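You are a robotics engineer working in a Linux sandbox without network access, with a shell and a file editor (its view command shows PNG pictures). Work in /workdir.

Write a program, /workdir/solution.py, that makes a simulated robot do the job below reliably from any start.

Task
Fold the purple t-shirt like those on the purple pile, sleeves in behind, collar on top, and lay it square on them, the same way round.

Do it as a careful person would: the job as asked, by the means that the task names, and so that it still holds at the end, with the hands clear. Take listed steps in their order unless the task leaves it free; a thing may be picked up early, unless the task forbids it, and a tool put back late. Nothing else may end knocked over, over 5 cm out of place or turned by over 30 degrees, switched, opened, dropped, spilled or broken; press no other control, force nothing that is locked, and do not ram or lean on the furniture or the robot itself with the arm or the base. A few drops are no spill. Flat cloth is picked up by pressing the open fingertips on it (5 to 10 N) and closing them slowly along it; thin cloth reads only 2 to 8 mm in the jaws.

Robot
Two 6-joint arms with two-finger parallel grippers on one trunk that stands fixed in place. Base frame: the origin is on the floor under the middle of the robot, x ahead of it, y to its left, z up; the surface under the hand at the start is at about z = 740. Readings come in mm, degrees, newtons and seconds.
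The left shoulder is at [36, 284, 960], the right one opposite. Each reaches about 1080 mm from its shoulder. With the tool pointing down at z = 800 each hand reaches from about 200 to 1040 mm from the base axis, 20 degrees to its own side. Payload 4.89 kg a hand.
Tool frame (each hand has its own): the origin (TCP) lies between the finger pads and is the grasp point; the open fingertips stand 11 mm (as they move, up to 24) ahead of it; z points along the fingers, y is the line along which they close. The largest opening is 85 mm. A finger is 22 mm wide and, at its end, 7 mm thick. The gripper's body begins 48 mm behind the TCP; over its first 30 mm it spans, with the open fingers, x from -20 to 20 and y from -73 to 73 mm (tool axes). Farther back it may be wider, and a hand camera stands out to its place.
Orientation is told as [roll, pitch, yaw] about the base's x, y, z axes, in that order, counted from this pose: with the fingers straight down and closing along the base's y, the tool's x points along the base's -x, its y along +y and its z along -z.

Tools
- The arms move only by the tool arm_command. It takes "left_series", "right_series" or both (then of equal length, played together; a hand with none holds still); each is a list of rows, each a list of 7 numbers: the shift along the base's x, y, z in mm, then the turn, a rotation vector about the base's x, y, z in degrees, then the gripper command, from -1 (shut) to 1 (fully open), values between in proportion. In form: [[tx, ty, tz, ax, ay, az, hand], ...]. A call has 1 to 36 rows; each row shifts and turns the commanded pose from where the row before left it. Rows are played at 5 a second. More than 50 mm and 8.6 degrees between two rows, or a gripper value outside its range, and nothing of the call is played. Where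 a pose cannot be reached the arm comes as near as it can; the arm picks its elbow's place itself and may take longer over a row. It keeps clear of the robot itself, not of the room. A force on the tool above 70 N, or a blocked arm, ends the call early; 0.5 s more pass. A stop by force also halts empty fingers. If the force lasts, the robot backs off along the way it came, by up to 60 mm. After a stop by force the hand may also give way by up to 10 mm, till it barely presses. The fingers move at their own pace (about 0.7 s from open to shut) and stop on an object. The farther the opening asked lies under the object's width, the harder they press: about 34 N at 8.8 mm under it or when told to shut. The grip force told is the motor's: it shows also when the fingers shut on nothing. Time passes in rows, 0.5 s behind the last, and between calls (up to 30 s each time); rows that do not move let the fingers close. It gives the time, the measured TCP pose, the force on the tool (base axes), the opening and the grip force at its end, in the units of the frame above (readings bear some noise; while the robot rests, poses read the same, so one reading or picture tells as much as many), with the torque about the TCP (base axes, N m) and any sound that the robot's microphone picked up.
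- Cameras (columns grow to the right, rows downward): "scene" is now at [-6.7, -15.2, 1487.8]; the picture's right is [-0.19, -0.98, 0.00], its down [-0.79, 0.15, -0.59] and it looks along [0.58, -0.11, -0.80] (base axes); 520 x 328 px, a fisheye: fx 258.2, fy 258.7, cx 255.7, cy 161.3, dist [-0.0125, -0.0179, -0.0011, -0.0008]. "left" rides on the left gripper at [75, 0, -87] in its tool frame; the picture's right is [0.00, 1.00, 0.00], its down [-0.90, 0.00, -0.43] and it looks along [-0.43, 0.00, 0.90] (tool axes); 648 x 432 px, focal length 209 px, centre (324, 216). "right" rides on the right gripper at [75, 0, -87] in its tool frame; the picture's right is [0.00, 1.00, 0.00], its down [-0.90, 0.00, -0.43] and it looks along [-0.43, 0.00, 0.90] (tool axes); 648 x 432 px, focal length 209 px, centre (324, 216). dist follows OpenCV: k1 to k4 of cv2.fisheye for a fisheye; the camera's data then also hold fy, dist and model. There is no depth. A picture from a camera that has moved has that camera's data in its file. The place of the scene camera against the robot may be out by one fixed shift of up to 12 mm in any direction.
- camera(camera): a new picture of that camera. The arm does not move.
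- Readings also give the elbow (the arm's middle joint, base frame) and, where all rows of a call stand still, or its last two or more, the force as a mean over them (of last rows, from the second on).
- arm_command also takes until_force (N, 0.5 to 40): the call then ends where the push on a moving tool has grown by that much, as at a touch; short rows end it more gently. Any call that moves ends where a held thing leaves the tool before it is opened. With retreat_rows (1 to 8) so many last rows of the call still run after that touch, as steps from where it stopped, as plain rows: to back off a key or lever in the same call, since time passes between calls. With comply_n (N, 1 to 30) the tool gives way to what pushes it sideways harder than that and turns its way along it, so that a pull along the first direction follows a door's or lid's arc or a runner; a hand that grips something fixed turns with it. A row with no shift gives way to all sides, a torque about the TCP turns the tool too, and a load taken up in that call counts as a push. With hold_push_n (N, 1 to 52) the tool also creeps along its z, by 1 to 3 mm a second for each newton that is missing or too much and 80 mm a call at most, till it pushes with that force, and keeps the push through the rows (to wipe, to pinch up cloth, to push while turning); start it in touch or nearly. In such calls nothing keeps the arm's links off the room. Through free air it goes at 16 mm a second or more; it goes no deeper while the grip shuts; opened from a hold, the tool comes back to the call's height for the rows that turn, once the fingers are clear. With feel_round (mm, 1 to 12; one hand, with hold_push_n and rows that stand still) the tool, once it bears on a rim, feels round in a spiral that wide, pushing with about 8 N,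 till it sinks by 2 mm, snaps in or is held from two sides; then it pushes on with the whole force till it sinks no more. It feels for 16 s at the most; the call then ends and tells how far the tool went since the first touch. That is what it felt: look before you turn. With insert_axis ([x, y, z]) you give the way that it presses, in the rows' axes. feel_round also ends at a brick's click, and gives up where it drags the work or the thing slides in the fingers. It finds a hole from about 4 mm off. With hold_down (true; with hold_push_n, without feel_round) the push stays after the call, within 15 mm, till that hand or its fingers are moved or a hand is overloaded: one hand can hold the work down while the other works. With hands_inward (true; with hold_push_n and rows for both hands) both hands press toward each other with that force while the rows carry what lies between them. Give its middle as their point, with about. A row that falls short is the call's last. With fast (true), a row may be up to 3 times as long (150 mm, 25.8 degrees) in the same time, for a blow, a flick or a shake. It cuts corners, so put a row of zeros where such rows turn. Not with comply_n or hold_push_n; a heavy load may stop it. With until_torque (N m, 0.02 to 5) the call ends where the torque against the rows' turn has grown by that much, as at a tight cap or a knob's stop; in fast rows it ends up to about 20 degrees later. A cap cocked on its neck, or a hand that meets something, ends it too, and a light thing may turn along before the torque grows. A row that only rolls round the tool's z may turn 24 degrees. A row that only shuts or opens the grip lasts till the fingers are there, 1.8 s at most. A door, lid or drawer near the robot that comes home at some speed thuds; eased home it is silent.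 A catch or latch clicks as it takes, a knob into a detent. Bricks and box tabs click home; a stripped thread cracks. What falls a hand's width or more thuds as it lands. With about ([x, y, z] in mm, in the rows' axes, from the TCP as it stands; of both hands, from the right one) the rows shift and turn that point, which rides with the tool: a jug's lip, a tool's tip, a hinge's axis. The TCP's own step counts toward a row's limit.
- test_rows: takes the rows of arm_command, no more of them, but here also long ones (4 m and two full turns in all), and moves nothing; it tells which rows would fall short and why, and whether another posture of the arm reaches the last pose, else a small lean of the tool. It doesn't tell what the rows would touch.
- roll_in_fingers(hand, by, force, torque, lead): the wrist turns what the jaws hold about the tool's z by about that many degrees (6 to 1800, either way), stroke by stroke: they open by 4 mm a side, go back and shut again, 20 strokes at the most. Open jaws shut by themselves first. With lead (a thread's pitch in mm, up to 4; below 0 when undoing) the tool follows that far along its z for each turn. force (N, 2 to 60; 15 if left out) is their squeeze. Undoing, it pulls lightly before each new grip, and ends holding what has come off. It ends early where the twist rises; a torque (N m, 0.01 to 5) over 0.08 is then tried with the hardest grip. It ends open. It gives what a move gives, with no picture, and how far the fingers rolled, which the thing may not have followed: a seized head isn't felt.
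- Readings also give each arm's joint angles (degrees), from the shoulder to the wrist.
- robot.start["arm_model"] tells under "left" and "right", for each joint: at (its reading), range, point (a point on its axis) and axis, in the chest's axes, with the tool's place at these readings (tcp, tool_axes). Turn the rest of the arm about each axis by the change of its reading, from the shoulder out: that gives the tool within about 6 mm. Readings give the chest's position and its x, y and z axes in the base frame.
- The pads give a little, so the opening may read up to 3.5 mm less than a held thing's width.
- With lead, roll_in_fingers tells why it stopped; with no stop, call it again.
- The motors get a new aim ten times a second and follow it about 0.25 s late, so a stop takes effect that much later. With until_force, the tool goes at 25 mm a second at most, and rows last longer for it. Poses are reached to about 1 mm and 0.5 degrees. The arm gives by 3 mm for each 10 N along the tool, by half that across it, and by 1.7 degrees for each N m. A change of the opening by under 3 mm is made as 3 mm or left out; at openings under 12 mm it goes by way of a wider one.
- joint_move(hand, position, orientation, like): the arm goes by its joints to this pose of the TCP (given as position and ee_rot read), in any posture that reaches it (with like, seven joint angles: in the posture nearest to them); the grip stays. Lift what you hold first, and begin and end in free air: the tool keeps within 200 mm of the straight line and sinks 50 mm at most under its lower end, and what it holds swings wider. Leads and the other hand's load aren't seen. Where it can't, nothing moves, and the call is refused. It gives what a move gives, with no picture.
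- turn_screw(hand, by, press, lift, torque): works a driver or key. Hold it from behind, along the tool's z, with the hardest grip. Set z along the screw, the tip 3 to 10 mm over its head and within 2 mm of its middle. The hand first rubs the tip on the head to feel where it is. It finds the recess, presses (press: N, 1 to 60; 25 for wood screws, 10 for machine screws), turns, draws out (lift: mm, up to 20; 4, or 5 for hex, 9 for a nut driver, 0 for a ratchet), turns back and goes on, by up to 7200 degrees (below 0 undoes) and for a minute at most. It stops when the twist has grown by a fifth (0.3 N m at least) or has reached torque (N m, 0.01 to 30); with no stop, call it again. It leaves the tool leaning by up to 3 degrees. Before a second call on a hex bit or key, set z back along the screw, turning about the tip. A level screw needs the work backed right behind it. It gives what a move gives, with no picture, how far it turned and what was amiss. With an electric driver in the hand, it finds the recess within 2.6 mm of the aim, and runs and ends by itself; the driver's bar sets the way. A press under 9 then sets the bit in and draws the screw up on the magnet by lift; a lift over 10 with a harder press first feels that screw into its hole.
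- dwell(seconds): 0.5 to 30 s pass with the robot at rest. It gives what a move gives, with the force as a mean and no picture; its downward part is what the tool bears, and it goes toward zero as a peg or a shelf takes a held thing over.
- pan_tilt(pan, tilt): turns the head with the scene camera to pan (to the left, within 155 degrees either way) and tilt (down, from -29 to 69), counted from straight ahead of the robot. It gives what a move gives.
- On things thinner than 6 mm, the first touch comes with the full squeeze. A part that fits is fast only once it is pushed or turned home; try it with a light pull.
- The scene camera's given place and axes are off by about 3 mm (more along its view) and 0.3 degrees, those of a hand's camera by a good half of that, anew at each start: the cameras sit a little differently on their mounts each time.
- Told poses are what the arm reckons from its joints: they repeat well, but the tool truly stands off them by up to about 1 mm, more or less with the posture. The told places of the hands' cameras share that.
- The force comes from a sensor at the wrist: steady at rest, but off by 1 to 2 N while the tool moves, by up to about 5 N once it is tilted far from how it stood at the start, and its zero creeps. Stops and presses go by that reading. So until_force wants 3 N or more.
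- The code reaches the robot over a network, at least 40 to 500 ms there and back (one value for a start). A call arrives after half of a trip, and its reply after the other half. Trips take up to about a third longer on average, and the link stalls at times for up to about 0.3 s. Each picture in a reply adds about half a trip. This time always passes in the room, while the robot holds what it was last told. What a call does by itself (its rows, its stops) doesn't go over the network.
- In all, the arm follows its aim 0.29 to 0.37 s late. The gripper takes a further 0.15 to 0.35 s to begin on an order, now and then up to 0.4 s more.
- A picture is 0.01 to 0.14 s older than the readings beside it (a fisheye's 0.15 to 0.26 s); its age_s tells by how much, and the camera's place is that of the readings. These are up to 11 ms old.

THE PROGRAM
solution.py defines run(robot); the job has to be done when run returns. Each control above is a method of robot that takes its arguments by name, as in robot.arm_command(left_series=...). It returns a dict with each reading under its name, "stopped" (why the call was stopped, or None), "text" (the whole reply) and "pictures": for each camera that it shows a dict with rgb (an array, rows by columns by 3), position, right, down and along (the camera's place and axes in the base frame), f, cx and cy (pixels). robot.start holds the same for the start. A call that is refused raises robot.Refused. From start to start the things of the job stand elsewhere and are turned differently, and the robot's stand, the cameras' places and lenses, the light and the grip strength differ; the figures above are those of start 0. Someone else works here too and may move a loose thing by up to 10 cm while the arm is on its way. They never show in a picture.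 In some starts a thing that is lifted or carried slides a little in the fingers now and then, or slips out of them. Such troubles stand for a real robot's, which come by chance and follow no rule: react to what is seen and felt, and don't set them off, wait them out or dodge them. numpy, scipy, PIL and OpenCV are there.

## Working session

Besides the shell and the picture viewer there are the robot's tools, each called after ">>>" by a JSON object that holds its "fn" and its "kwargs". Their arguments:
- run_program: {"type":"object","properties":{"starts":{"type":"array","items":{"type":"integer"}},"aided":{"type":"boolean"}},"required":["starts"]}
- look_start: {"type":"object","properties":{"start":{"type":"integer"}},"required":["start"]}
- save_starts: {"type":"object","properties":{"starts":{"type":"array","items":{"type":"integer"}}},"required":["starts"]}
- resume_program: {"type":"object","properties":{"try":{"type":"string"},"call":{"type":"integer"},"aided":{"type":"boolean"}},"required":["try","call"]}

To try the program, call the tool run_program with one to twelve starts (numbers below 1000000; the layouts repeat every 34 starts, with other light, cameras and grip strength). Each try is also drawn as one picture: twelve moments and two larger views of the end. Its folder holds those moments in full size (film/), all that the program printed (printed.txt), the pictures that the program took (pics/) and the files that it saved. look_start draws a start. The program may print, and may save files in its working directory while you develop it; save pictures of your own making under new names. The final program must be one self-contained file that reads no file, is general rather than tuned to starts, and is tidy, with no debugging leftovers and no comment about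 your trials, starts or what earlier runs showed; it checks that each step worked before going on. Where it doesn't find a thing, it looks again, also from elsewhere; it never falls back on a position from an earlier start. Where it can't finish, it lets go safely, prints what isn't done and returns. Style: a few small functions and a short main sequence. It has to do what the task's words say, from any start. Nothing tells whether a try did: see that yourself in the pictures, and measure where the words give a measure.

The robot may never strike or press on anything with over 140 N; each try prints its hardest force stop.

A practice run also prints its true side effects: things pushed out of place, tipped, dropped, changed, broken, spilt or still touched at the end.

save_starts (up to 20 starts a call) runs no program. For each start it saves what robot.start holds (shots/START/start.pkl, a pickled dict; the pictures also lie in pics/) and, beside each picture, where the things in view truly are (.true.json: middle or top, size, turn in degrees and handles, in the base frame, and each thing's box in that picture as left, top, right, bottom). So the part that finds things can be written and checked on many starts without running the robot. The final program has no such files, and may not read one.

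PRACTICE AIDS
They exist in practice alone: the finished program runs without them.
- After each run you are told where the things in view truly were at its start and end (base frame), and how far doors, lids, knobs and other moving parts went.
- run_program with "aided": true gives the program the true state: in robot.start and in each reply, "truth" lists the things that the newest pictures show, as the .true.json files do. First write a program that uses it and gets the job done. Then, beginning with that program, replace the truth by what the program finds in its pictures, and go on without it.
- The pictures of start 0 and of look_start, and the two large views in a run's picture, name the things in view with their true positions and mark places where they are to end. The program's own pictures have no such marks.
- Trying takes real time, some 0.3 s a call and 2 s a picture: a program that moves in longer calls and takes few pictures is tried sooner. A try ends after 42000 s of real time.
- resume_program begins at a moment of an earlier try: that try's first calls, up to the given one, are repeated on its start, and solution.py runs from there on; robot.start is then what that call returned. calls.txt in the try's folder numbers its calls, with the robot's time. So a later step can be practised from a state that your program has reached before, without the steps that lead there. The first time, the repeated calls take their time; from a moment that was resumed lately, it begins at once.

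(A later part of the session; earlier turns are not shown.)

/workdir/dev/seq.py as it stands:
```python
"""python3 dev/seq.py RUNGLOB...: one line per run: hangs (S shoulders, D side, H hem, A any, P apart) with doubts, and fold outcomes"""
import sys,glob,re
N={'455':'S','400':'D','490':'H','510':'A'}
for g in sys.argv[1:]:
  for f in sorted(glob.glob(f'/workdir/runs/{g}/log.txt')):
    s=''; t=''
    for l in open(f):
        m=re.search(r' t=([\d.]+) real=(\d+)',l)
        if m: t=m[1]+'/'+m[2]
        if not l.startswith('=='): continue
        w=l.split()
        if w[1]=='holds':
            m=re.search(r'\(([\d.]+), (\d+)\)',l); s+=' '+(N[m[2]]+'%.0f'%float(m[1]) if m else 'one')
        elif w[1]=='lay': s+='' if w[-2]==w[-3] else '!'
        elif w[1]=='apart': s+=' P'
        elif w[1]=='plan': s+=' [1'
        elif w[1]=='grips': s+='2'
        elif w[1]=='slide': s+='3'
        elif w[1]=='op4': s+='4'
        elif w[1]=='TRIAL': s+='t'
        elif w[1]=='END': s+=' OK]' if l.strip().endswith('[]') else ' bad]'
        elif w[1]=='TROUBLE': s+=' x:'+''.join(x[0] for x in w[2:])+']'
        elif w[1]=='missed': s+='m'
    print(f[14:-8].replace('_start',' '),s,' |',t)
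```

```bash
cd /workdir; cat src/h_fold.py src/i_main.py; cat dev/tail.py
```

```text
# ---------------------------------------------------------------- folding

def side_grips(sight, frame, side, leeway, deeper):
    """The pinches at the shoulder's and the hem's end of a side's fold line; None if that side is not ready."""
    neck_part, hem_part = stretch((430, -30), (500, 125), side), stretch((-5, 60), (130, 180), side)
    neck, hem = sight.settle(frame, NECK, 20), sight.settle(frame, hem_part, 5)
    line = V["neck_line"] * side
    shoulder = neck.place((sight.edge(neck, 0, line) - 17, line))
    corner = hem.place((-sight.edge(hem, 180, -V["hem_line"] * side), V["hem_line"] * side))
    faults = np.array([(1 - sight.follows(neck, neck_part)) / 0.35, (1 - sight.follows(hem, hem_part)) / 0.4,
                       np.linalg.norm(neck.own(corner) - (0, V["hem_line"] * side)) / 35, abs(neck.own(sight.chest.place(MOON))[1]) / 22,
                       sight.creases(Box(frame.place((280, 65 * side)), frame.heading, 200, 130)) / 0.05,
                       sight.creases(Box(frame.place((250, 0)), frame.heading, 260, 240)) / 0.2])
    say("side", side, faults.round(2))
    if faults.max() < leeway:
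        return faults.mean(), (Grip(shoulder, neck.axes()[1], 28), scoop(corner, hem.axes()[0], 48 + deeper, 2))
    return None


def fold_line(bench, sight, frame, leeway, deeper):
    """The side that is best fit for folding, and the hands' grips on it, the shoulder's first; None if neither is."""
    found = []
    for side in (1, -1) if sight.chest and sight.area > 115000 else ():
        ready = side_grips(sight, frame, side, leeway, deeper)
        for hands in (HANDS, HANDS[::-1]) if ready else ():
            grips = dict(zip(hands, ready[1]))
            spots = [grips[hand].spot for hand in HANDS]
            awkward = pair_strain(*spots) + bench.near_wall(*spots) / 2 + bench.drawback(hands[0], [side])
            if awkward < TOO_AWKWARD:
                found.append((awkward + 10 * ready[0], side, grips))
    return min(found, key=lambda entry: entry[0])[1:] if found else None


def fold_first_side(arms, bench, side, grips):
    """Hangs the shirt from a fold line and lays it face down, so that the side beyond the line ends up on top."""
    least, place = bench.plans[next(iter(grips)), side]
    say("plan", least, place, side, list(grips))
    length = np.linalg.norm(np.subtract(*(grip.spot for grip in grips.values()))) - V["slack1"]
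    path = [({hand: place.place((a, b * side)) for hand, a in zip(grips, (16 + length, 16))}, height, lean)
            for b, height, lean in ((282, 430, 0), (282, 400, 0), (-35, 65, 0.6), (-FOLD_LINE, 12, 1))]
    turn = swing(*(path[0][0][hand] for hand in HANDS)) - swing(*(grips[hand].spot for hand in HANDS))
    pinch(arms, grips, turn=turn)
    say("op1 reads", [arms.reply[hand + "_opening"] for hand in grips])
    if list(grips)[1] not in arms.holding(ONE_LAYER):
        raise Missed("only the upper layer of the hem was caught")
    carry(arms, arms.to(arms.spots(), 150),
          *(arms.to(spots, height, turn, 25 * lean * side * place.axes()[1]) for spots, height, lean in path), step=42)
    release(arms, HANDS, 24)
    return place


def crease_of(sight, place, side):
    """The first side's crease, from the hem's end on."""
    own = place.own(sight.outline)
    edge = own[(own[:, 0] > 40) & (own[:, 0] < 400) & (own[:, 1] * side < -30)]
    if len(edge) < 30:
        raise Trouble("the shirt does not lie as it was laid")
    slope, offset = np.polyfit(*edge.T, 1)
    say("crease", round(slope, 3), round(offset), "bent", np.std(edge[:, 1] - slope * edge[:, 0]).round(1))
    if np.std(edge[:, 1] - slope * edge[:, 0]) > 9:
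        raise Trouble("the first side is not folded straight")
    crease = Box(place.place((0, offset)), place.heading + bearing((1, slope)))
    return crease._replace(centre=crease.place((-np.median([sight.edge(crease, 180, -b * side) for b in (60, 110, 160)]), 0)))


def fold_second_side(arms, bench, place, side, deeper):
    """Takes the open side by the sleeve and at the hem and turns it over on to the back."""
    sight = look(arms, bench, place.place((230, 50 * side)))
    crease = crease_of(sight, place, side)
    neck = sight.settle(crease._replace(centre=crease.place((0, FOLD_LINE * side))), stretch((430, -80), (500, 130), side), 50)
    nape = crease.own(neck.place(NAPE)) * (1, side)
    hem = -sight.edge(crease, 180, -200 * side)
    seam = sight.edge(crease, 90 * side, -(hem + 22) * side)
    tip = sight.nearest(neck.place((390, 330 * side)))
    creases = sight.creases(Box(crease.place((230, 195 * side)), crease.heading, 380, 70))
    say("second: nape", nape.round(), round(sight.follows(neck, NECK), 2), "seam", round(seam), "hem", round(hem), "tip", neck.own(tip).round(), "creases", round(creases, 3))
    if (abs(nape[1] - 104) > V["first_tol"] or abs(seam - 245) > 45 or abs(hem) > 36 or creases > V["crease2"]
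            or np.linalg.norm(neck.own(tip) * (1, side) - SLEEVE_TIP) > 70):
        raise Trouble("the open side does not lie flat")
    width = np.clip(2 * nape[1], *V["width"])
    line = crease._replace(centre=crease.place((0, width * side)))
    grips = [sight.grip(tip, 34 + deeper), scoop(crease.place((hem + 22, seam * side)), -side * crease.axes()[1], 30 + deeper)]
    starts = line.own([grip.spot for grip in grips])
    sleeve, corner = (grip.spot + grip.opening / 2 * grip.inward for grip in grips)
    ends = line.own([(sleeve + neck.place((V["sleeve_a"], 227 * side))) / 2, corner]) * (1, -1)
    ends += np.outer((10, 4 - 2 * np.clip(width - seam + V["flap2"], 4, width - 185)), (0, side))
    hands = min((HANDS, HANDS[::-1]), key=lambda order: sum(pair_strain(*line.place(own)[::SIDE[order[0]]]) for own in (starts, ends)))
    say("grips", hands, starts.round().ravel(), ends.round().ravel())
    pinch(arms, dict(zip(hands, grips)))
    radii = np.maximum(np.abs(starts[:, 1]) - 15, 20)
    carry(arms, *(arms.to(dict(zip(hands, line.place(starts + (ends - starts) * part))), 10 + rise * radii, 0, V["tilt2"] * lean * side * line.axes()[1])
                  for part, rise, lean in ((0.12, 0.6, 0), (0.48, 0.9, 0.3), (0.85, 0.6, 0.7), (1, 0.2, 1), (1, 0.03, 1))), step=25)
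    release(arms, HANDS, 24)
    return crease._replace(centre=crease.place((0, width / 2 * side)))


def fold_in_half(arms, bench, place, side, deeper):
    """Takes the strip by its shoulders, sleeves and all, and turns them over on to the hem; gives where the packet lies."""
    sight = look(arms, bench, place.place((230, 0)), 8)
    box = sight.box(place.heading, 455, 205)
    widths = [sight.edge(box, 90, -a) + sight.edge(box, -90, a) for a in (-200, -100, 0, 100, 170)]
    say("strip", box, "out", box.outside(sight.outline).max().round(), "off", place.own(box.centre), "widths", np.round(widths))
    if abs(box.length - 460) > 30 or np.abs(np.subtract(widths, 207)).max() > V["strip_tol"]:
        raise Trouble("the sides are not folded straight")
    strip = Box(box.place((-box.length / 2, 0)), box.heading)
    slide = min(SLIDES, key=lambda slide: bench.halving(lambda *own: strip.place(own), slide))
    grips, held, fold = {}, {}, (box.length - V["over"]) / 2
    for hand in HANDS:
        way = -SIDE[hand]
        offset = way * np.clip(sight.edge(strip, 90 * way, -415 * way) - V["in3"], 78, 98)
        shoulder = strip.place((sight.edge(strip, 0, offset) - V["deep3"] - deeper, offset))
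        inward, opening = -along(strip.heading + V["skew3"] * way), V["open3"][way == side]
        grips[hand], held[hand] = scoop(shoulder, inward, opening, V["dip3"]), strip.own(shoulder + bite(opening) * inward)
    pinch(arms, grips, 10, 9)
    say("slide", slide, "held", held, "op3 reads", {hand: arms.reply[hand + "_opening"] for hand in HANDS}, "op2 side", HANDS[side > 0])

    def stop(frame, part, height, lean=0):
        return arms.to({hand: frame.place((fold + part * (a - fold), b)) for hand, (a, b) in held.items()},
                       height, 0, lean * frame.axes()[0])
    slid = Box(strip.place((slide, 0)), strip.heading)
    carry(arms, stop(strip, 0.95, 65), stop(slid, 0.94, 70), stop(slid, 0.6, 110), stop(slid, 0, 115), step=40)
    hem = hem_of(arms, bench, slid)
    carry(arms, stop(hem, -0.6, 90, 15), stop(hem, -0.92, 50, V["tilt3"]), stop(hem, -1, 20, V["tilt3"]), step=40)
    release(arms, HANDS, V["rel3"])
    return Box(hem.centre, hem.heading + 180)


def hem_of(arms, bench, expected):
    """Where the strip lies, from its hem on, as the hands' cameras see it while they hold the other end."""
    sight = sight_of([arms.picture(hand) for hand in HANDS], bench, expected.centre, 8, below_middle=200)
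    edge = sight.outline[expected.own(sight.outline)[:, 0] < 130] if sight else []
    if len(edge) < 50:
        return expected
    box = snug(Box(expected.place((200, 0)), expected.heading, 400, 207), edge)
    shift = (expected.own(box.place((-box.length / 2, 0)))[0], expected.own(box.place((40 - box.length / 2, 0)))[1])
    say("hem", np.round(shift), round(box.width), round(box.heading - expected.heading))
    hem = expected.place(np.clip(shift, -40, 40))
    return Box(hem, expected.heading + wrap(bearing(expected.place((430, 0)) - hem) - expected.heading))


def nudge(arms, bench, way, shift):
    """Pushes the pile that way with the right hand's open fingertips, leaning under a shirt that lies on it."""
    behind = bench.pile.centre - (np.abs(bench.pile.axes() @ way) @ FOLDED_SIZE / 2 + 13) * way
    heading = arm_heading("right", behind)
    yaw = heading + wrap(bearing(way) - heading, 180)
    start, end = (reaching("right", behind + part, 6 * bench.laden - 8, yaw, 85, 25 * bench.laden * way) for part in (-40 * way, shift))
    if arms.move({"right": start.shifted(z=140)}, {"right": start.shifted(z=80)}):
        arms.move({"right": start}, until_force=8)
    if np.linalg.norm(arms.pose["right"].point - start.point) < 15 and arms.move({"right": end}, step=18):
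        bench.pile = bench.pile._replace(centre=bench.pile.centre + shift)
    back = arms.pose["right"].shifted(*-25 * way)
    if not arms.move({"right": back}, {"right": back.shifted(z=140)}):
        arms.move({"right": back.shifted(z=140)})


def push_pile(arms, bench, goal):
    """Slides the pile to the goal, looking at it before and after each push."""
    if not bench.can_slide(goal):
        return
    stand_back(arms, ["left"])
    for pushes_left in range(4, -1, -1):
        bench.pile = pile_from_above(arms, bench.pile, 250) or bench.pile
        say("pushed", bench.pile)
        error = -goal.own(bench.pile.centre)
        axis = np.abs(error).argmax()
        way, distance = np.sign(error[axis]) * goal.axes()[axis], abs(error[axis])
        if distance < 15 or not pushes_left:
            break
        nudge(arms, bench, way, distance * way + np.clip(error[1 - axis], -distance / 6, distance / 6) * goal.axes()[1 - axis])
    bench.plan_round(bench.pile)


def faults_of(sight, box, leeway):
    """How a folded shirt falls short of filling the box like those on the pile; nothing if it does not."""
    if not sight.chest:
        return ["its print is not on top"]
    moon = box.own(sight.chest.place(MOON))
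    out, creases, turn = box.outside(sight.outline).max(), sight.creases(Box(box.place((-25, 0)), box.heading, 150, 170)), wrap(sight.chest.heading - box.heading)
    say("faults: moon", moon.round(), "turn", round(turn), "out", round(out), "creases", round(creases, 3))
    checks = {"its collar is out of place": max(abs(moon[0] + 52) / 30, abs(moon[1]) / 30), "it lies askew": abs(turn) / 28,
              "a part sticks out": out / 18, "it is not smooth": creases / 0.28}
    return [fault for fault, size in checks.items() if size > leeway]


def lay_on_pile(arms, bench, hem, deeper):
    """Looks the packet over, and takes it to the pile if it is fit for it."""
    sight = look(arms, bench, hem.place((-115, 0)), 14)
    packet = sight.box(hem.heading, *PACKET_SIZE)
    faults = faults_of(sight, packet, arms.leeway())
    say("packet", packet, faults)
    if np.abs(np.subtract(packet[2:], PACKET_SIZE)).max() > V["packet_tol"] * arms.leeway() or faults:
        raise Trouble("the shirt is not folded square")
    if trial(arms, bench, sight, packet, hem):
        return lay_on_pile(arms, bench, hem, deeper)
    push_pile(arms, bench, bench.dock)
    bench.note_pile(pile_from_above(arms, bench.pile, 150))
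    say("pile", bench.pile)
    if pile_strain(bench.pile) > 2 * TOO_AWKWARD:
        raise Trouble("the pile is out of reach")
    move_packet(arms, bench, packet, upper_corners(sight, packet, hem), V["open4"] + deeper / 2, bench.pile, PILE_HEIGHT)


def upper_corners(sight, packet, hem):
    """Where each hand takes the packet: far enough in to catch the hem too, but not so far that the collar droops."""
    offsets = (CORNER + 0.55 * V["skew4"]) * np.array([1, -1])
    edges = np.array([sight.edge(packet, 0, np.sign(offset) * CORNER) for offset in offsets]) - 0.15 * V["skew4"]
    edges -= np.clip(edges - packet.own(hem.centre)[0] - 8, 0, 12)
    edges = np.clip(edges, packet.length / 2 - V["inset"][1], packet.length / 2 - V["inset"][0])
    say("hem at", packet.own(hem.centre)[0].round(), "half", round(packet.length / 2))
    return dict(zip(HANDS, np.column_stack([edges, offsets])))


def move_packet(arms, bench, packet, corners, opening, pile, level):
    """Takes the packet by all the layers at its two upper corners and lays it on the pile, its fold first."""
    say("corners", corners)
    turn = wrap(pile.heading - packet.heading)
    inward = {hand: -along(SIDE[hand] * V["skew4"]) for hand in HANDS}
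    pinch(arms, {hand: scoop(packet.place(own), inward[hand] @ packet.axes(), opening, V["dip4"]) for hand, own in corners.items()}, 16, 10, turn * V["turn4"])
    say("op4 reads", [arms.reply[hand + "_opening"] for hand in HANDS])
    held = {hand: own + bite(opening) * inward[hand] for hand, own in corners.items()}
    depth = packet.length / 2 + np.mean([own[0] for own in held.values()])
    carry(arms, *(arms.to({hand: packet.place(own - (part * depth, 0)) for hand, own in held.items()}, rise * depth)
                  for part, rise in ((0.15, 0.6), (0.7, 1.05), (0.85, 1.5))), step=30)
    stops = [arms.to({hand: pile.place(own + (V["land4"] - part * depth, 0)) for hand, own in held.items()}, level + 16 + rise * depth,
                     turn, -V["tilt4"] * lean * pile.axes()[0])
             for part, rise, lean in ((1, 1.25, 0), (1, 1.25, 0), (0.98, 0.93, 0), (0.68, 0.78, 0), (0.3, 0.45, 0.5), *V["end4"])]
    bench.laden, bench.loose = level > 0, np.empty((0, 2))
    carry(arms, stops[0], step=35)
    carry(arms, *stops[1:], step=25)
    release(arms, HANDS, V["rel4"])
    pat_down(arms, pile, level)


def pat_down(arms, pile, level):
    """Flattens the two corners by which the shirt was held."""
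    def stop(height):
        spots = {hand: pile.place((78, SIDE[hand] * 78)) for hand in HANDS}
        return {hand: reaching(hand, spot, level + height, pile.heading + SIDE[hand] * 25 * (np.linalg.norm(spot - BASE[hand]) < UPRIGHT_REACH), 30)
                for hand, spot in spots.items()}
    arms.move(stop(110), stop(45))
    arms.move(stop(V["pat"]), step=10)
    arms.move(stop(120))


def height_on_pile(arms, pile):
    """How high the cloth stands above the pile, as the left hand's camera sees it from the side."""
    ways = (along(bearing(pile.centre - BASE["left"]) - turn) for turn in range(0, 181, 10))
    way = next(way for way in ways if np.linalg.norm(pile.centre - 430 * way - BASE["left"]) > 325)
    pose = reaching("left", pile.centre - 190 * way, 115, bearing(way), 85, 65 * way)
    arms.move({"left": pose.shifted(z=120)}, {"left": pose})
    picture = arms.picture("left")
    arms.move({"left": pose.shifted(z=200)})
    heights, offsets = np.mgrid[0:100, -150:150:2]
    screen = np.dstack([pile.centre + offsets[..., None] * across(way), TABLE_Z + PILE_HEIGHT + heights])
    cloth = is_purple(cv2.remap(np.ascontiguousarray(picture["rgb"]), project(picture, screen.astype(np.float32)), None, cv2.INTER_LINEAR))
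    profile = np.minimum.accumulate(morph(cloth, cv2.MORPH_CLOSE, 8)).sum(0)
    say("side view", profile[::6], np.percentile(profile, 95))
    return np.percentile(profile, 95)


def faults_on_pile(arms, bench):
    pile = bench.pile
    sight = sight_of(pictures_from_above(arms, pile.centre), bench, pile.centre, PILE_HEIGHT + 12, on_pile=True)
    if not sight:
        return ["it is not there"]
    faults = faults_of(sight, Box(pile.centre, pile.heading, *PILE_SIZE), arms.leeway())
    say("END", faults)
    return faults + ["it is bunched up"] * bool(height_on_pile(arms, pile) > V["top"] * arms.leeway())


# ---------------------------------------------------------------- the job

def persist(step, arms, *arguments):
    """Does a step, looking anew and pinching deeper if a pinch catches nothing."""
    for deeper in (0, 7):
        try:
            return step(arms, *arguments, deeper)
        except Missed:
            say("missed")
            release(arms, HANDS)
    return step(arms, *arguments, 14)


def fetch(arms, bench):
    """Where the loose shirt lies; one that was badly laid on the pile is taken off it first."""
    centre = locate(arms, bench)
    if centre is None and not bench.laden:
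        raise GiveUp("the loose shirt was not found")
    if centre is None:
        return take_apart(arms, bench, bench.pile, PILE_HEIGHT)
    return centre


def make_room(arms, bench, sight):
    """Slides the bare pile to its parking place, if it has one and the shirt is not in the way."""
    bench.laden = bench.laden and bench.pile.outside(sight.points).min() < 45
    if bench.park:
        push_pile(arms, bench, bench.park)


def do_job(arms, bench):
    centre, mishaps = None, 0
    while arms.reply["clock"] < PATIENCE:
        try:
            sight = look(arms, bench, fetch(arms, bench) if centre is None else centre)
            frame, centre = sight.fit(), None
            make_room(arms, bench, sight)
            say("LOOK", "area", sight.area, "print", sight.print_area, "support", round(sight.support(frame)), frame)
            line = mishaps < 2 and fold_line(bench, sight, frame, 1.15 * arms.leeway(), 10 * mishaps)
            if late(V['cap'] + 900 * bool(line)):
                break
            if not line:
                centre, mishaps = spread_once(arms, bench, sight, frame, mishaps), 0
                continue
            place, mishaps = fold_first_side(arms, bench, *line), 0
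            place = persist(fold_second_side, arms, bench, place, line[0])
            place = persist(fold_in_half, arms, bench, place, line[0])
            persist(lay_on_pile, arms, bench, place)
            faults = faults_on_pile(arms, bench)
            if extra(arms, bench, faults):
                continue
            if not faults:
                return
            if arms.leeway() > 1 or late(V['cap']):
                raise GiveUp("the shirt lies on the pile, but " + " and ".join(faults))
        except Trouble as trouble:
            say("TROUBLE", trouble)
            centre, mishaps = None, mishaps + 1
            let_go(arms, bench)
    raise GiveUp("the shirt could not be folded")


def run(robot):
    arms, bench = Arms(robot), None
    try:
        bench = survey(arms)
        do_job(arms, bench)
    except GiveUp as reason:
        print("Not done:", reason)
    if bench:
        push_pile(arms, bench, bench.home)
    stand_back(arms, HANDS)


import os, time
V = dict(cap=6300, rel3=24, shoulder=(448, 112), open_s=30, slack1=6, first_tol=18, crease2=0.13, width=(198, 212), flap2=48, open_p=28, push_p=6, skew4=0, inset=(-50, 13), turn4=0, pat=14, end4=((0.08, 0.18, 1), (0, 0, 1)), tilt2=30, strip_tol=30, neck_line=104, sleeve_a=366,
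         open3=(44, 48), in3=10, deep3=6, skew3=30, over=12, dip3=4, tilt3=25, packet_tol=22, open4=64, dip4=6, land4=-5, tilt4=20, rel4=40, hem_line=114, top=47, redo=0)
T0 = [None]
def late(limit): return T0[0] is not None and time.time() - T0[0] > limit
OUT = [None]
def say(*a):
    if OUT[0]: print('==', *a, file=OUT[0], flush=True)
class Log:
    def __init__(s,r):
        s.r=r; s.start=r.start; s.Refused=r.Refused; s.t0=time.time(); s.n=0; s.last=None; s.note(r.start,'start')
    def note(s,o,tag):
        T=[t for t in o.get('truth') or [] if t['name']=='purple t-shirt']; P=[t for t in o.get('truth') or [] if t['name'].startswith('folded')]
        f=lambda v:' '.join('%.0f'%x for x in v); p=lambda *a:print(*a,file=OUT[0],flush=True)
        if 'clock' not in o: p('#%d %s'%(s.n,tag)); return o
        p('#%d %s t=%.1f real=%.0f'%(s.n,tag,o['clock'],time.time()-s.t0),*['%s(%s|%s|F %s|o %.1f)'%(h[0],f(o[h+'_position']),f(o[h+'_ee_rot']),f(o[h+'_contact_force']),o[h+'_opening']) for h in HANDS],(o['stopped'] or '')[:120])
        for line in o.get('text','').split('\n'):
            if 'short' in line or 'could not' in line or 'sound' in line: p('     !',line[:200])
        if T:
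            t=' '.join(['     T',' | '.join(f(c) for c in T[0].get('own_corners',[])),'N',f(T[0].get('neck',[])),str({k:v for k,v in T[0].items() if k not in('name','own_corners','neck','box')})])
            if t!=s.last: p(t)
            s.last=t
        if P and tag.startswith(('start','camera s')): p('     P',[(q['centre'],q['yaw']+90) for q in P])
        return o
    def __getattr__(s,k):
        def call(**kw):
            s.n+=1
            return s.note(getattr(s.r,k)(**kw),k[:6]+' '+(kw.get('camera') or ''))
        return call
run_plain = run
def extra(arms,bench,faults):
    return not late(V['redo'])
STEEP=dict(end4=((0.05,0.2,1),(-0.01,0.08,1),(0.02,0,1)),land4=-8)
TRIALS=[]
def trial(arms,bench,sight,packet,hem):
    if not TRIALS or late(V['cap']+300) or pile_strain(packet)>TOO_AWKWARD: return False
    old=dict(V); t=TRIALS.pop(0); V.update(t,inset=(20,20)); say('TRIAL',t)
    try: move_packet(arms,bench,packet,upper_corners(sight,packet,hem),V['open4'],packet,0)
    finally: V.update(old)
    return True
def variants(sid):
    n=int(sid.split('start')[-1]) if 'start' in sid else 0
    A,B,C=dict(STEEP,tilt4=0),dict(STEEP,tilt4=-12),dict(STEEP,tilt4=8,skew4=25)
    TRIALS[:]=[[A,B],[B,C],[C,A]][n%3]
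    V.update(STEEP,tilt4=0,redo=5200)
def run(robot):
    OUT[0] = open('log.txt', 'w'); np.set_printoptions(suppress=True, precision=1, linewidth=200, legacy='1.25'); T0[0] = time.time()
    variants(os.getcwd()); say(V)
    run_plain(Log(robot))
```

```bash
cd /workdir; python3 dev/seq.py '023_*'; cat dev/replay.py; grep '==' runs/023_start257/log.txt | cut -c1-200 | head -90
```

```text
023 250  A8 H6 D4 [123t4t44 OK] P D5 [1 x:tfsinfs] A10  | 423.9/6307
023 251  A8 H6 S6 H4 S3 H4 S3 H3 S4 H3 S4 [1 x:tosdnlf] D3 D4 [1234 OK]  | 606.0/7204
023 252  A8 H6 A11 S3 [123t4t44 OK]  | 475.2/6097
023 253  A8 H5 A10 [123tmt4 x:thwsotwttc] P H4 [123 x:tsinfs] P P P  | 460.6/6740
023 254  A8 H4 A12 D7 [123t4t4 x:tsinfs] P P H8 D7 D4 [1234 OK]  | 550.0/7689
023 255  A8 H6 S6 H3 S3 H4 [123t4t44 OK]  | 387.9/5491
023 256  A8 H7 [123t4t4 x:tsinfs] P H4 [1234 OK]  | 468.7/6989
023 257  A8 H5 S4 H2 S2 H1 S2 H3 S2 H2 S3 H2 S2 H3 S2 H2  | 508.5/6607
023 258  A8 H3 [123t4t44 OK] P D4 D3 [1 x:tosdnlf] D3  | 443.3/6306
023 259  A8 A11 D3 [123t4t44 OK] P D4 [1234 OK]  | 509.1/7408
023 260  A8 H6 [1 x:otulothwc] D5 [1 x:tosdnlf] S5 H4 S5 [1 x:tosdnlf] A9 D4 S3 [123t44 OK]  | 589.5/7310
023 261  A11 H8 S6 S5 H4 [1 x:apmtc] S3 [123t4 x:tsinfs] A8 A10 H6 [123 x:tsinfs]  | 631.0/7431
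"""python3 dev/replay.py RUNGLOB...: offline decisions at each LOOK, and print pixels at each hang"""
import sys,glob,os,re; sys.path[:0]=['/workdir/dev','/workdir/mock','/workdir']
import top,ends,numpy as np,solution as S,types
from layouts import all_layouts
from multiprocessing import Pool
def bench_of(r,plans=True):
    l=all_layouts()[int(r.split('start')[1])%34]; T=S.Box(*l['table']); P=S.Box(l['pile'][0],l['pile'][1],215,200)
    if not plans: return types.SimpleNamespace(table=T,pile=P)
    return S.Bench(T,P)
def pics(r,ns): return [top.pic(glob.glob(f'/workdir/runs/{r}/pics/%03d_*.png'%n)[0]) for n in ns]
def one(r):
    out=[]; S.say=lambda *a:out.append(' '.join(map(str,a))); b=bench_of(r); L=open(f'/workdir/runs/{r}/log.txt').read()
    if b.park and 'pushed' in L.split('== LOOK')[0]: b.plan_round(b.park)
    txt=f'{r} plans '+str({k[0][0]+str(k[1]):round(float(v[0]),1) for k,v in b.plans.items()})
    for t,a,c in ends.marks(r,('== LOOK',)):
        ps=pics(r,(a,c)); s=S.sight_of(ps,b,np.mean([p['position'][:2] for p in ps],0),4)
        if not s: continue
        f=s.fit(); txt+=f'\n {a} area {s.area/1000:.0f} print {s.print_area:.0f} chest {bool(s.chest)}'
        for side in (1,-1) if s.chest and s.area>115000 else ():
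            out.clear(); g=S.side_grips(s,f,side,1.15,0); txt+=' | '+out[0][5:].replace('0.','.')
            for hands in (S.HANDS,S.HANDS[::-1]) if g else ():
                G=dict(zip(hands,g[1])); sp=[G[h].spot for h in S.HANDS]; txt+=' %s %.1f+%.1f+%.1f'%(hands[0][0],S.pair_strain(*sp),b.near_wall(*sp)/2,b.drawback(hands[0],[side]))
    return txt
if __name__=='__main__':
    np.set_printoptions(suppress=True,precision=2,linewidth=200)
    for t in Pool(2).map(one,[os.path.basename(d) for g in sys.argv[1:] for d in sorted(glob.glob('/workdir/runs/'+g))]): print(t)
== {'cap': 6300, 'rel3': 24, 'shoulder': (448, 112), 'open_s': 30, 'slack1': 6, 'first_tol': 18, 'crease2': 0.13, 'width': (198, 212), 'flap2': 48, 'open_p': 28, 'push_p': 6, 'skew4': 0, 'inset': (-50
== LOOK area 33943.75 print 306.25 support 272 Box(centre=array([881.2, 194.8]), heading=147.44372435131353, length=0, width=0)
== holds [(8.4, 510)]
== print pixels 626
== lay 0.2 Box(centre=array([863., 295.]), heading=165, length=0, width=0) -1 -1 297.27755527143364
== LOOK area 122631.25 print 4831.25 support 507 Box(centre=array([576.7, 520.4]), heading=315.52632786271414, length=0, width=0)
== side 1 [2.3 1.3 3.6 1.1 1.1 0.3]
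== side -1 [1.  0.4 1.5 1.1 2.8 0.3]
== holds [(5.3, 490), (9.6, 400), (10.2, 510), (18.1, 510)]
== print pixels 1
== lay 7.6 Box(centre=array([413., 420.]), heading=-15, length=0, width=0) 1 1 267.8650508766215
== LOOK area 135343.75 print 4662.5 support 553 Box(centre=array([339.4, 444.9]), heading=358.65237356344915, length=0, width=0)
== side 1 [0.4 0.8 3.2 1.2 0.8 0.1]
== side -1 [0.3 0.3 1.3 1.2 0.1 0.1]
== holds [(3.8, 455), (7.6, 400), (11.7, 510), (16.9, 490), (18.0, 510)]
== print pixels 538
== lay 7.3 Box(centre=array([863., 345.]), heading=165, length=0, width=0) -1 -1 292.95346381504334
== LOOK area 160868.75 print 5112.5 support 1117 Box(centre=array([463.6, 474.4]), heading=-22.514391793700657, length=0, width=0)
== side 1 [0.  0.  0.2 0.3 0.  0.2]
== side -1 [0.  0.  0.3 0.3 1.4 0.2]
== holds [(1.7, 490), (2.7, 455), (3.4, 400), (9.4, 510), (10.1, 510)]
== print pixels 0
== lay 7.6 Box(centre=array([413., 470.]), heading=-15, length=0, width=0) 1 1 332.64689692747874
== LOOK area 169143.75 print 5231.25 support 1063 Box(centre=array([385.9, 463.1]), heading=-13.880938583834999, length=0, width=0)
== side 1 [0.  0.  0.4 0.6 0.  0. ]
== side -1 [0.  0.1 0.3 0.6 0.1 0. ]
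== holds [(2.2, 455), (3.5, 400), (5.3, 490), (12.3, 510), (18.1, 510)]
== print pixels 496
== lay 6.9 Box(centre=array([838., 320.]), heading=165, length=0, width=0) -1 -1 236.743442509559
== LOOK area 156812.5 print 5150.0 support 1091 Box(centre=array([426.9, 458.2]), heading=342.4544043365466, length=0, width=0)
== side 1 [0.  0.  0.3 0.  0.2 0.1]
== side -1 [0.  0.  0.2 0.  1.8 0.1]
== holds [(1.4, 490), (3.4, 400), (6.7, 455), (10.1, 510), (10.5, 510)]
== print pixels 2
== lay 7.6 Box(centre=array([413., 445.]), heading=-15, length=0, width=0) 1 1 308.70130295746276
== LOOK area 165550.0 print 5281.25 support 1164 Box(centre=array([391.4, 447.5]), heading=-14.633954110010494, length=0, width=0)
== side 1 [0.  0.  0.2 0.1 0.  0. ]
== side -1 [0.  0.  0.2 0.1 0.1 0. ]
== holds [(2.3, 455), (3.5, 400), (5.7, 490), (10.8, 510), (12.5, 510)]
== print pixels 477
== lay 6.9 Box(centre=array([838., 320.]), heading=165, length=0, width=0) -1 -1 245.91573423146795
== LOOK area 159718.75 print 5031.25 support 1162 Box(centre=array([422.5, 440.2]), heading=344.83943944443627, length=0, width=0)
== side 1 [0.  0.  0.2 0.1 0.  0.1]
== side -1 [0.  0.2 0.5 0.1 0.9 0.1]
== holds [(3.2, 490), (4.9, 400), (6.5, 455), (10.2, 510), (10.3, 510)]
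== print pixels 2
== lay 7.5 Box(centre=array([413., 445.]), heading=-15, length=0, width=0) 1 1 302.7037036792908
== LOOK area 168231.25 print 5281.25 support 1136 Box(centre=array([390.4, 441.2]), heading=346.1376463698775, length=0, width=0)
== side 1 [0.  0.1 0.1 0.1 0.  0. ]
== side -1 [0.  0.1 0.2 0.1 0.1 0. ]
== holds [(2.1, 455), (3.2, 400), (5.8, 490), (11.3, 510), (12.2, 510)]
== print pixels 471
== lay 6.8 Box(centre=array([838., 320.]), heading=165, length=0, width=0) -1 -1 228.98279454285645
== LOOK area 159650.0 print 5150.0 support 1192 Box(centre=array([421.8, 452.8]), heading=-17.31784541869329, length=0, width=0)
== side 1 [0.  0.  0.1 0.1 0.8 0.4]
== side -1 [0.  0.  0.5 0.1 2.1 0.4]
== holds [(2.2, 490), (3.7, 400), (6.3, 455), (9.4, 510), (10.2, 510)]
== print pixels 1
== lay 7.7 Box(centre=array([413., 445.]), heading=-15, length=0, width=0) 1 1 315.33609156038386
== LOOK area 165193.75 print 5331.25 support 1080 Box(centre=array([394.8, 452.1]), heading=344.1848777453928, length=0, width=0)
== side 1 [0.  0.  0.3 0.6 0.2 0. ]
== side -1 [0.  0.2 0.1 0.6 0.1 0. ]
== holds [(2.9, 455), (4.0, 400), (6.1, 490), (10.6, 510), (12.2, 510)]
== print pixels 514
== lay 6.8 Box(centre=array([838., 320.]), heading=165, length=0, width=0) -1 -1 226.7738644193938
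== LOOK area 160587.5 print 5125.0 support 1203 Box(centre=array([424.7, 445.1]), heading=344.5277630560893, length=0, width=0)
== side 1 [0.  0.  0.  0.2 0.3 0.2]
== side -1 [0.  0.  0.3 0.2 1.2 0.2]
== holds [(2.4, 490), (4.2, 400), (6.5, 455), (10.2, 510), (10.3, 510)]
== print pixels 6
== lay 7.6 Box(centre=array([413., 445.]), heading=-15, length=0, width=0) 1 1 314.08456250554053
== LOOK area 169112.5 print 5350.0 support 1136 Box(centre=array([394.3, 448.4]), heading=-14.98603888519735, length=0, width=0)
== side 1 [0.  0.  0.3 0.4 0.1 0. ]
== side -1 [0.  0.5 0.2 0.4 0.  0. ]
== holds [(2.2, 455), (3.6, 400), (5.9, 490), (10.8, 510), (12.5, 510)]
== print pixels 512
== lay 6.8 Box(centre=array([838., 320.]), heading=165, length=0, width=0) -1 -1 226.8634986233911
== LOOK area 160262.5 print 5050.0 support 1198 Box(centre=array([423.5, 447.5]), heading=-16.40009762557511, length=0, width=0)
== side 1 [0.  0.  0.1 0.1 0.2 0.3]
== side -1 [0.  0.  0.5 0.1 2.  0.3]
== holds [(3.0, 490), (4.9, 400), (6.5, 455), (9.4, 510), (10.2, 510)]
== print pixels 6
== lay 7.5 Box(centre=array([413., 445.]), heading=-15, length=0, width=0) 1 1 296.9377447206519
== LOOK area 165293.75 print 5300.0 support 1163 Box(centre=array([393. , 451.8]), heading=343.58179896126967, length=0, width=0)
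== side 1 [0.  0.2 0.2 0.1 0.1 0.2]
== side -1 [0.  0.5 0.2 0.1 0.1 0.2]
== holds [(2.2, 455), (7.1, 400), (10.8, 510), (12.3, 510), (13.1, 490)]
== print pixels 517
== lay 6.8 Box(centre=array([838., 320.]), heading=165, length=0, width=0) -1 -1 229.84733751619268
== LOOK area 156800.0 print 5112.5 support 968 Box(centre=array([415.7, 429.2]), heading=346.7311547228166, length=0, width=0)
```

```bash
cd /workdir; timeout 550 python3 dev/replay.py 023_start257 023_start251 023_start255; cat dev/plans.py; cat dev/layouts.py | head -60
```

```text
023_start257 plans {'l1': 13.4, 'l-1': 67.9, 'r1': 9.5, 'r-1': 23.9}
 9 area 34 print 319 chest False
 25 area 123 print 4800 chest True | 1 [2.33 1.25 3.59 1.08 1.12 .34] | -1 [.92 .38 1.49 1.08 2.86 .34]
 40 area 135 print 4662 chest True | 1 [.42 .69 3.13 1.21 .87 .12] | -1 [.31 .26 1.25 1.21 .13 .12]
 55 area 161 print 5088 chest True | 1 [.   .   .25 .22 .03 .21] l 94.5+0.0+3.8 r 72.8+0.0+0.0 | -1 [.   .   .32 .22 1.39 .21]
 68 area 169 print 5262 chest True | 1 [.   .   .42 .59 .   .01] l 90.0+0.0+3.8 r 68.5+0.0+0.0 | -1 [.   .06 .27 .59 .15 .01] l 48.0+0.0+58.4 r 0.8+0.0+14.4
 81 area 157 print 5200 chest True | 1 [.   .   .26 .06 .18 .12] l 85.1+0.0+3.8 r 68.8+0.0+0.0 | -1 [.   .   .2  .06 1.86 .12]
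 95 area 166 print 5306 chest True | 1 [.   .   .17 .08 .02 .  ] l 77.1+0.0+3.8 r 64.4+0.0+0.0 | -1 [.   .   .17 .08 .04 .  ] l 51.7+0.0+58.4 r 0.5+0.0+14.4
 108 area 160 print 5019 chest True | 1 [.   .   .2  .05 .   .16] l 72.2+0.0+3.8 r 69.7+0.0+0.0 | -1 [.   .32 .51 .05 .83 .16] l 69.5+0.0+58.4 r 0.5+0.0+14.4
 121 area 168 print 5200 chest True | 1 [.   .19 .09 .09 .01 .01] l 73.7+0.0+3.8 r 64.9+0.0+0.0 | -1 [.   .   .16 .09 .1  .01] l 51.9+0.0+58.4 r 0.4+0.0+14.4
 132 area 160 print 5112 chest True | 1 [.   .   .09 .1  .78 .38] l 76.3+0.0+3.8 r 67.0+0.0+0.0 | -1 [.   .   .45 .1  2.07 .38]
 144 area 165 print 5400 chest True | 1 [.   .   .27 .6  .2  .01] l 78.9+0.0+3.8 r 62.8+0.0+0.0 | -1 [.   .19 .07 .6  .06 .01] l 46.8+0.0+58.4 r 0.4+0.0+14.4
 156 area 161 print 5044 chest True | 1 [.   .   .05 .21 .27 .18] l 78.3+0.0+3.8 r 70.8+0.0+0.0 | -1 [.   .   .29 .21 1.24 .18]
 168 area 169 print 5319 chest True | 1 [.   .   .35 .42 .12 .  ] l 79.5+0.0+3.8 r 63.6+0.0+0.0 | -1 [.   .45 .24 .42 .01 .  ] l 53.7+0.0+58.4 r 0.5+0.0+14.4
 180 area 160 print 5062 chest True | 1 [.   .   .08 .07 .17 .29] l 76.6+0.0+3.8 r 68.3+0.0+0.0 | -1 [.   .   .47 .07 1.99 .29]
 192 area 165 print 5194 chest True | 1 [.   .25 .24 .17 .12 .16] l 73.6+0.0+3.8 r 62.1+0.0+0.0 | -1 [.   .45 .23 .17 .04 .16] l 50.7+0.0+58.4 r 0.6+0.0+14.4
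 204 area 157 print 5031 chest True | 1 [.   .   .06 .26 1.03 .44] l 67.9+0.0+3.8 r 70.2+0.0+0.0 | -1 [.   .   .59 .26 2.94 .44]
 216 area 164 print 4956 chest True | 1 [.   .   .41 .12 .28 .02] l 72.1+0.0+3.8 r 68.9+0.0+0.0 | -1 [.   .06 .16 .12 .06 .02] l 49.7+0.0+58.4 r 0.6+0.0+14.4
023_start251 plans {'l1': 3.9, 'l-1': 41.7, 'r1': 3.9, 'r-1': 6.9}
 9 area 35 print 1519 chest False
 37 area 109 print 4262 chest True
 52 area 130 print 4669 chest True | 1 [.85 .62 1.28 .24 2.41 .28] | -1 [.31 .38 1.23 .24 .91 .28]
 65 area 138 print 4494 chest True | 1 [.95 .   1.06 2.05 .54 .73] | -1 [1.84 .   1.33 2.05 5.28 .73]
 79 area 150 print 4631 chest True | 1 [.   .69 .99 1.25 1.12 .2 ] | -1 [.   .   .41 1.25 .32 .2 ]
 92 area 159 print 4669 chest True | 1 [.   .   .3  .8  .01 .34] l 113.5+0.0+0.0 r 27.5+0.0+0.0 | -1 [.   .   .6  .8  1.91 .34]
 105 area 150 print 5212 chest True | 1 [.   .62 1.22 1.56 1.6  .13] | -1 [.   .   .66 1.56 .41 .13]
 116 area 152 print 4800 chest True | 1 [.53 .   .24 1.29 1.53 .21] | -1 [.   .   .59 1.29 1.03 .21]
 128 area 150 print 5212 chest True | 1 [.74 .31 .79 1.43 .41 .13] | -1 [.71 .   .33 1.43 1.15 .13]
 140 area 151 print 4781 chest True | 1 [.   .   .36 .92 .   .32] l 113.5+0.0+0.0 r 25.6+0.0+0.0 | -1 [.   .   .24 .92 2.26 .32]
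 152 area 149 print 4800 chest True | 1 [.32 .44 1.37 .37 .51 .13] | -1 [.2  .13 .79 .37 1.75 .13]
 164 area 154 print 4581 chest True | 1 [.   .   .45 .83 .21 .09] l 110.1+0.0+0.0 r 27.5+0.0+0.0 | -1 [.   .06 .43 .83 1.03 .09] l 83.6+0.0+37.8 r 0.0+0.0+3.0
 179 area 113 print 0 chest False
 190 area 135 print 419 chest False
 202 area 153 print 5288 chest True | 1 [.   .   .23 .67 .01 .  ] l 86.8+0.0+0.0 r 0.0+0.0+0.0 | -1 [.   .26 .64 .67 .04 .  ] l 85.9+0.0+37.8 r 0.0+0.0+3.0
023_start255 plans {'l1': 0.1, 'l-1': 0.7, 'r1': 0.9, 'r-1': 0.8}
 9 area 34 print 500 chest False
 24 area 114 print 5100 chest True
 39 area 118 print 4431 chest True | 1 [1.06 1.38 1.95 .12 6.17 .97] | -1 [.   .51 .52 .12 2.17 .97]
 54 area 151 print 5200 chest True | 1 [2.54 .38 .8  1.93 1.18 .44] | -1 [.71 .   1.1  1.93 1.86 .44]
 68 area 158 print 5394 chest True | 1 [.   .62 1.2  1.59 .05 .05] | -1 [.   .   1.11 1.59 .35 .05]
 81 area 154 print 4681 chest True | 1 [.   .   .3  .55 2.39 .75] | -1 [.   .   .57 .55 4.27 .75]
 94 area 161 print 5069 chest True | 1 [.   .   .35 .58 1.05 .31] l 0.4+0.0+0.0 r 0.1+0.0+0.8 | -1 [.   .   .24 .58 1.69 .31]
import sys,time;sys.path[:0]=['/workdir/dev','/workdir/mock','/workdir']
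from layouts import all_layouts,canvas,px,mont
import numpy as np,cv2,solution as S
from multiprocessing import Pool
K=7.
def draw(im,frame,poly,col): cv2.polylines(im,[px(frame.place(poly),K)],True,col,1)
def lay(bench,hang,width,side):
    return S.plan_lay(bench,hang,width,side)
def one(n):
    l=all_layouts()[n]; t=time.time(); b=S.Bench(S.Box(*l['table']),S.Box(l['pile'][0],l['pile'][1],215,200)); t=time.time()-t; ims=[]; txt=f'{n} t{t:.1f} '
    for hang,w in ((S.BY_ANY,460),(S.BY_HEM,330),(S.BY_SHOULDERS,220),(S.BY_SIDE,430)):
        im=canvas(l,K)
        for side,col in ((1,(0,120,0)),(-1,(0,0,0))):
            c,f=lay(b,hang,w,side); m=w/2+hang.margin; d=min(hang.depth,460)
            draw(im,f,[(0,m),(d,m),(d,-m),(0,-m)],col)
            for h,cc in zip(S.HANDS,((255,0,0),(0,0,255))): cv2.circle(im,px(f.place((0,side*S.SIDE[h]*w/2)),K),3,cc,-1)
            txt+='%5.1f'%c
        txt+=' |'; ims.append(im)
    for hand in S.HANDS:
        im=canvas(l,K)
        for side,col in ((1,(0,120,0)),(-1,(0,0,0))):
            c,f=b.plans[hand,side]; draw(im,f,S.PATTERN[S.PATTERN[:,1]*side>-102],col); txt+='%5.1f'%c
        ims.append(im)
    return txt,ims
if __name__=='__main__':
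    ns=[int(a) for a in sys.argv[1:]] or range(34)
    R=Pool(2).map(one,ns)
    print('any+- | hem | shoulders | side | left+- right+-')
    for t,_ in R: print(t)
    cv2.imwrite('/tmp/m.png',mont(sum((i for _,i in R),[]),6,None,[n for n in ns for _ in range(6)]))
import sys,pickle,os;sys.path[:0]=['/workdir/dev','/workdir/mock']
from world import *
def all_layouts():
    f='/workdir/dev/layouts.pkl'
    if not os.path.exists(f):
        L=[]
        for n in range(34):
            st,P,tee,T=layout(n); L.append(dict(table=tuple(T),pile=tuple(P[0]),tee=tee))
        pickle.dump(L,open(f,'wb'))
    return pickle.load(open(f,'rb'))
def px(p,k=7.): p=np.asarray(p,float); return np.stack([(1100-p[...,1])/k,(1500-p[...,0])/k],-1).astype(np.int32)
def canvas(l,k=7.):
    im=np.full((int(1600/k),int(1950/k),3),255,np.uint8); T=S0.Box(*l['table']); P=S0.Box(*l['pile'])
    cv2.fillPoly(im,[px(T.corners(),k)],(170,210,240)); cv2.fillPoly(im,[px(P.corners(),k)],(180,60,150)); cv2.line(im,px(P.centre,k),px(P.place((122,0)),k),(255,255,255),1)
    for h,c in zip(HANDS,((255,0,0),(0,0,255))):
        for r in(300,895,1035): cv2.circle(im,px(S0.BASE[h],k),int(r/k),c,1)
    return im
if __name__=='__main__':
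    ims=[]
    for n,l in enumerate(all_layouts()):
        im=canvas(l); cv2.fillPoly(im,[px(np.array(l['tee']['corners'])[:,:2])],(220,150,200)); ims.append(im); P=S0.Box(*l['pile'])
        print(n,np.round(P.centre),round(P.heading),'L far/near',[round(np.linalg.norm(P.place(q)-S0.BASE['left'])) for q in((95,80),(-95,80))],'R',[round(np.linalg.norm(P.place(q)-S0.BASE['right'])) for q in((95,-80),(-95,-80))])
    cv2.imwrite('/tmp/m.png',mont(ims,7,None,range(34)))
```

```bash
cd /workdir; rm -f /tmp/m.png; timeout 570 python3 dev/plans.py 19 13 1 6 28 23 32 16 29 20 12
```

```text
any+- | hem | shoulders | side | left+- right+-
19 t21.0   3.0  1.2 |  8.2  9.7 |  9.4  7.2 |  0.5  0.2 | 13.4 67.9  9.5 23.9
13 t14.2  62.8 15.7 | 37.4 17.5 | 14.5  4.0 |  7.4  2.6 | 21.9 39.8  5.8  6.3
1 t14.2  73.8 24.4 | 57.3 20.4 | 31.5  4.2 | 15.7  5.4 | 19.8 27.9  6.1  6.7
6 t12.1 109.4 53.6 | 95.8 43.2 | 68.2 18.2 | 56.4 21.6 | 32.9 68.3 20.8 25.8
28 t12.4 113.1 57.9 |102.5 50.2 | 71.6 21.7 | 59.6 27.1 | 34.4 43.1 27.0 19.4
23 t13.6  84.5 25.9 | 64.8 21.6 | 35.9  4.6 | 23.2  7.5 | 34.5 31.4  8.4  7.6
32 t13.2  45.7 11.6 | 21.9 16.6 | 15.1  7.7 |  7.5  3.4 | 12.3 13.5 73.7 24.5
16 t6.8   2.3  0.7 |  8.9 12.4 | 12.6  7.3 |  0.5  0.2 | 15.6 41.9  5.8 17.4
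29 t7.4   0.9  0.4 |  4.2  3.6 |  1.6  0.9 |  0.0  0.0 |  2.7  6.1  2.7  3.2
20 t6.2   2.0  0.4 |  8.0  9.0 |  6.0  6.9 |  0.4  0.2 |  7.0 32.7  3.2  4.5
12 t6.5   1.7  0.4 |  6.9  9.2 |  6.7  5.3 |  0.3  0.1 |  7.4 26.4  2.9  4.3
```

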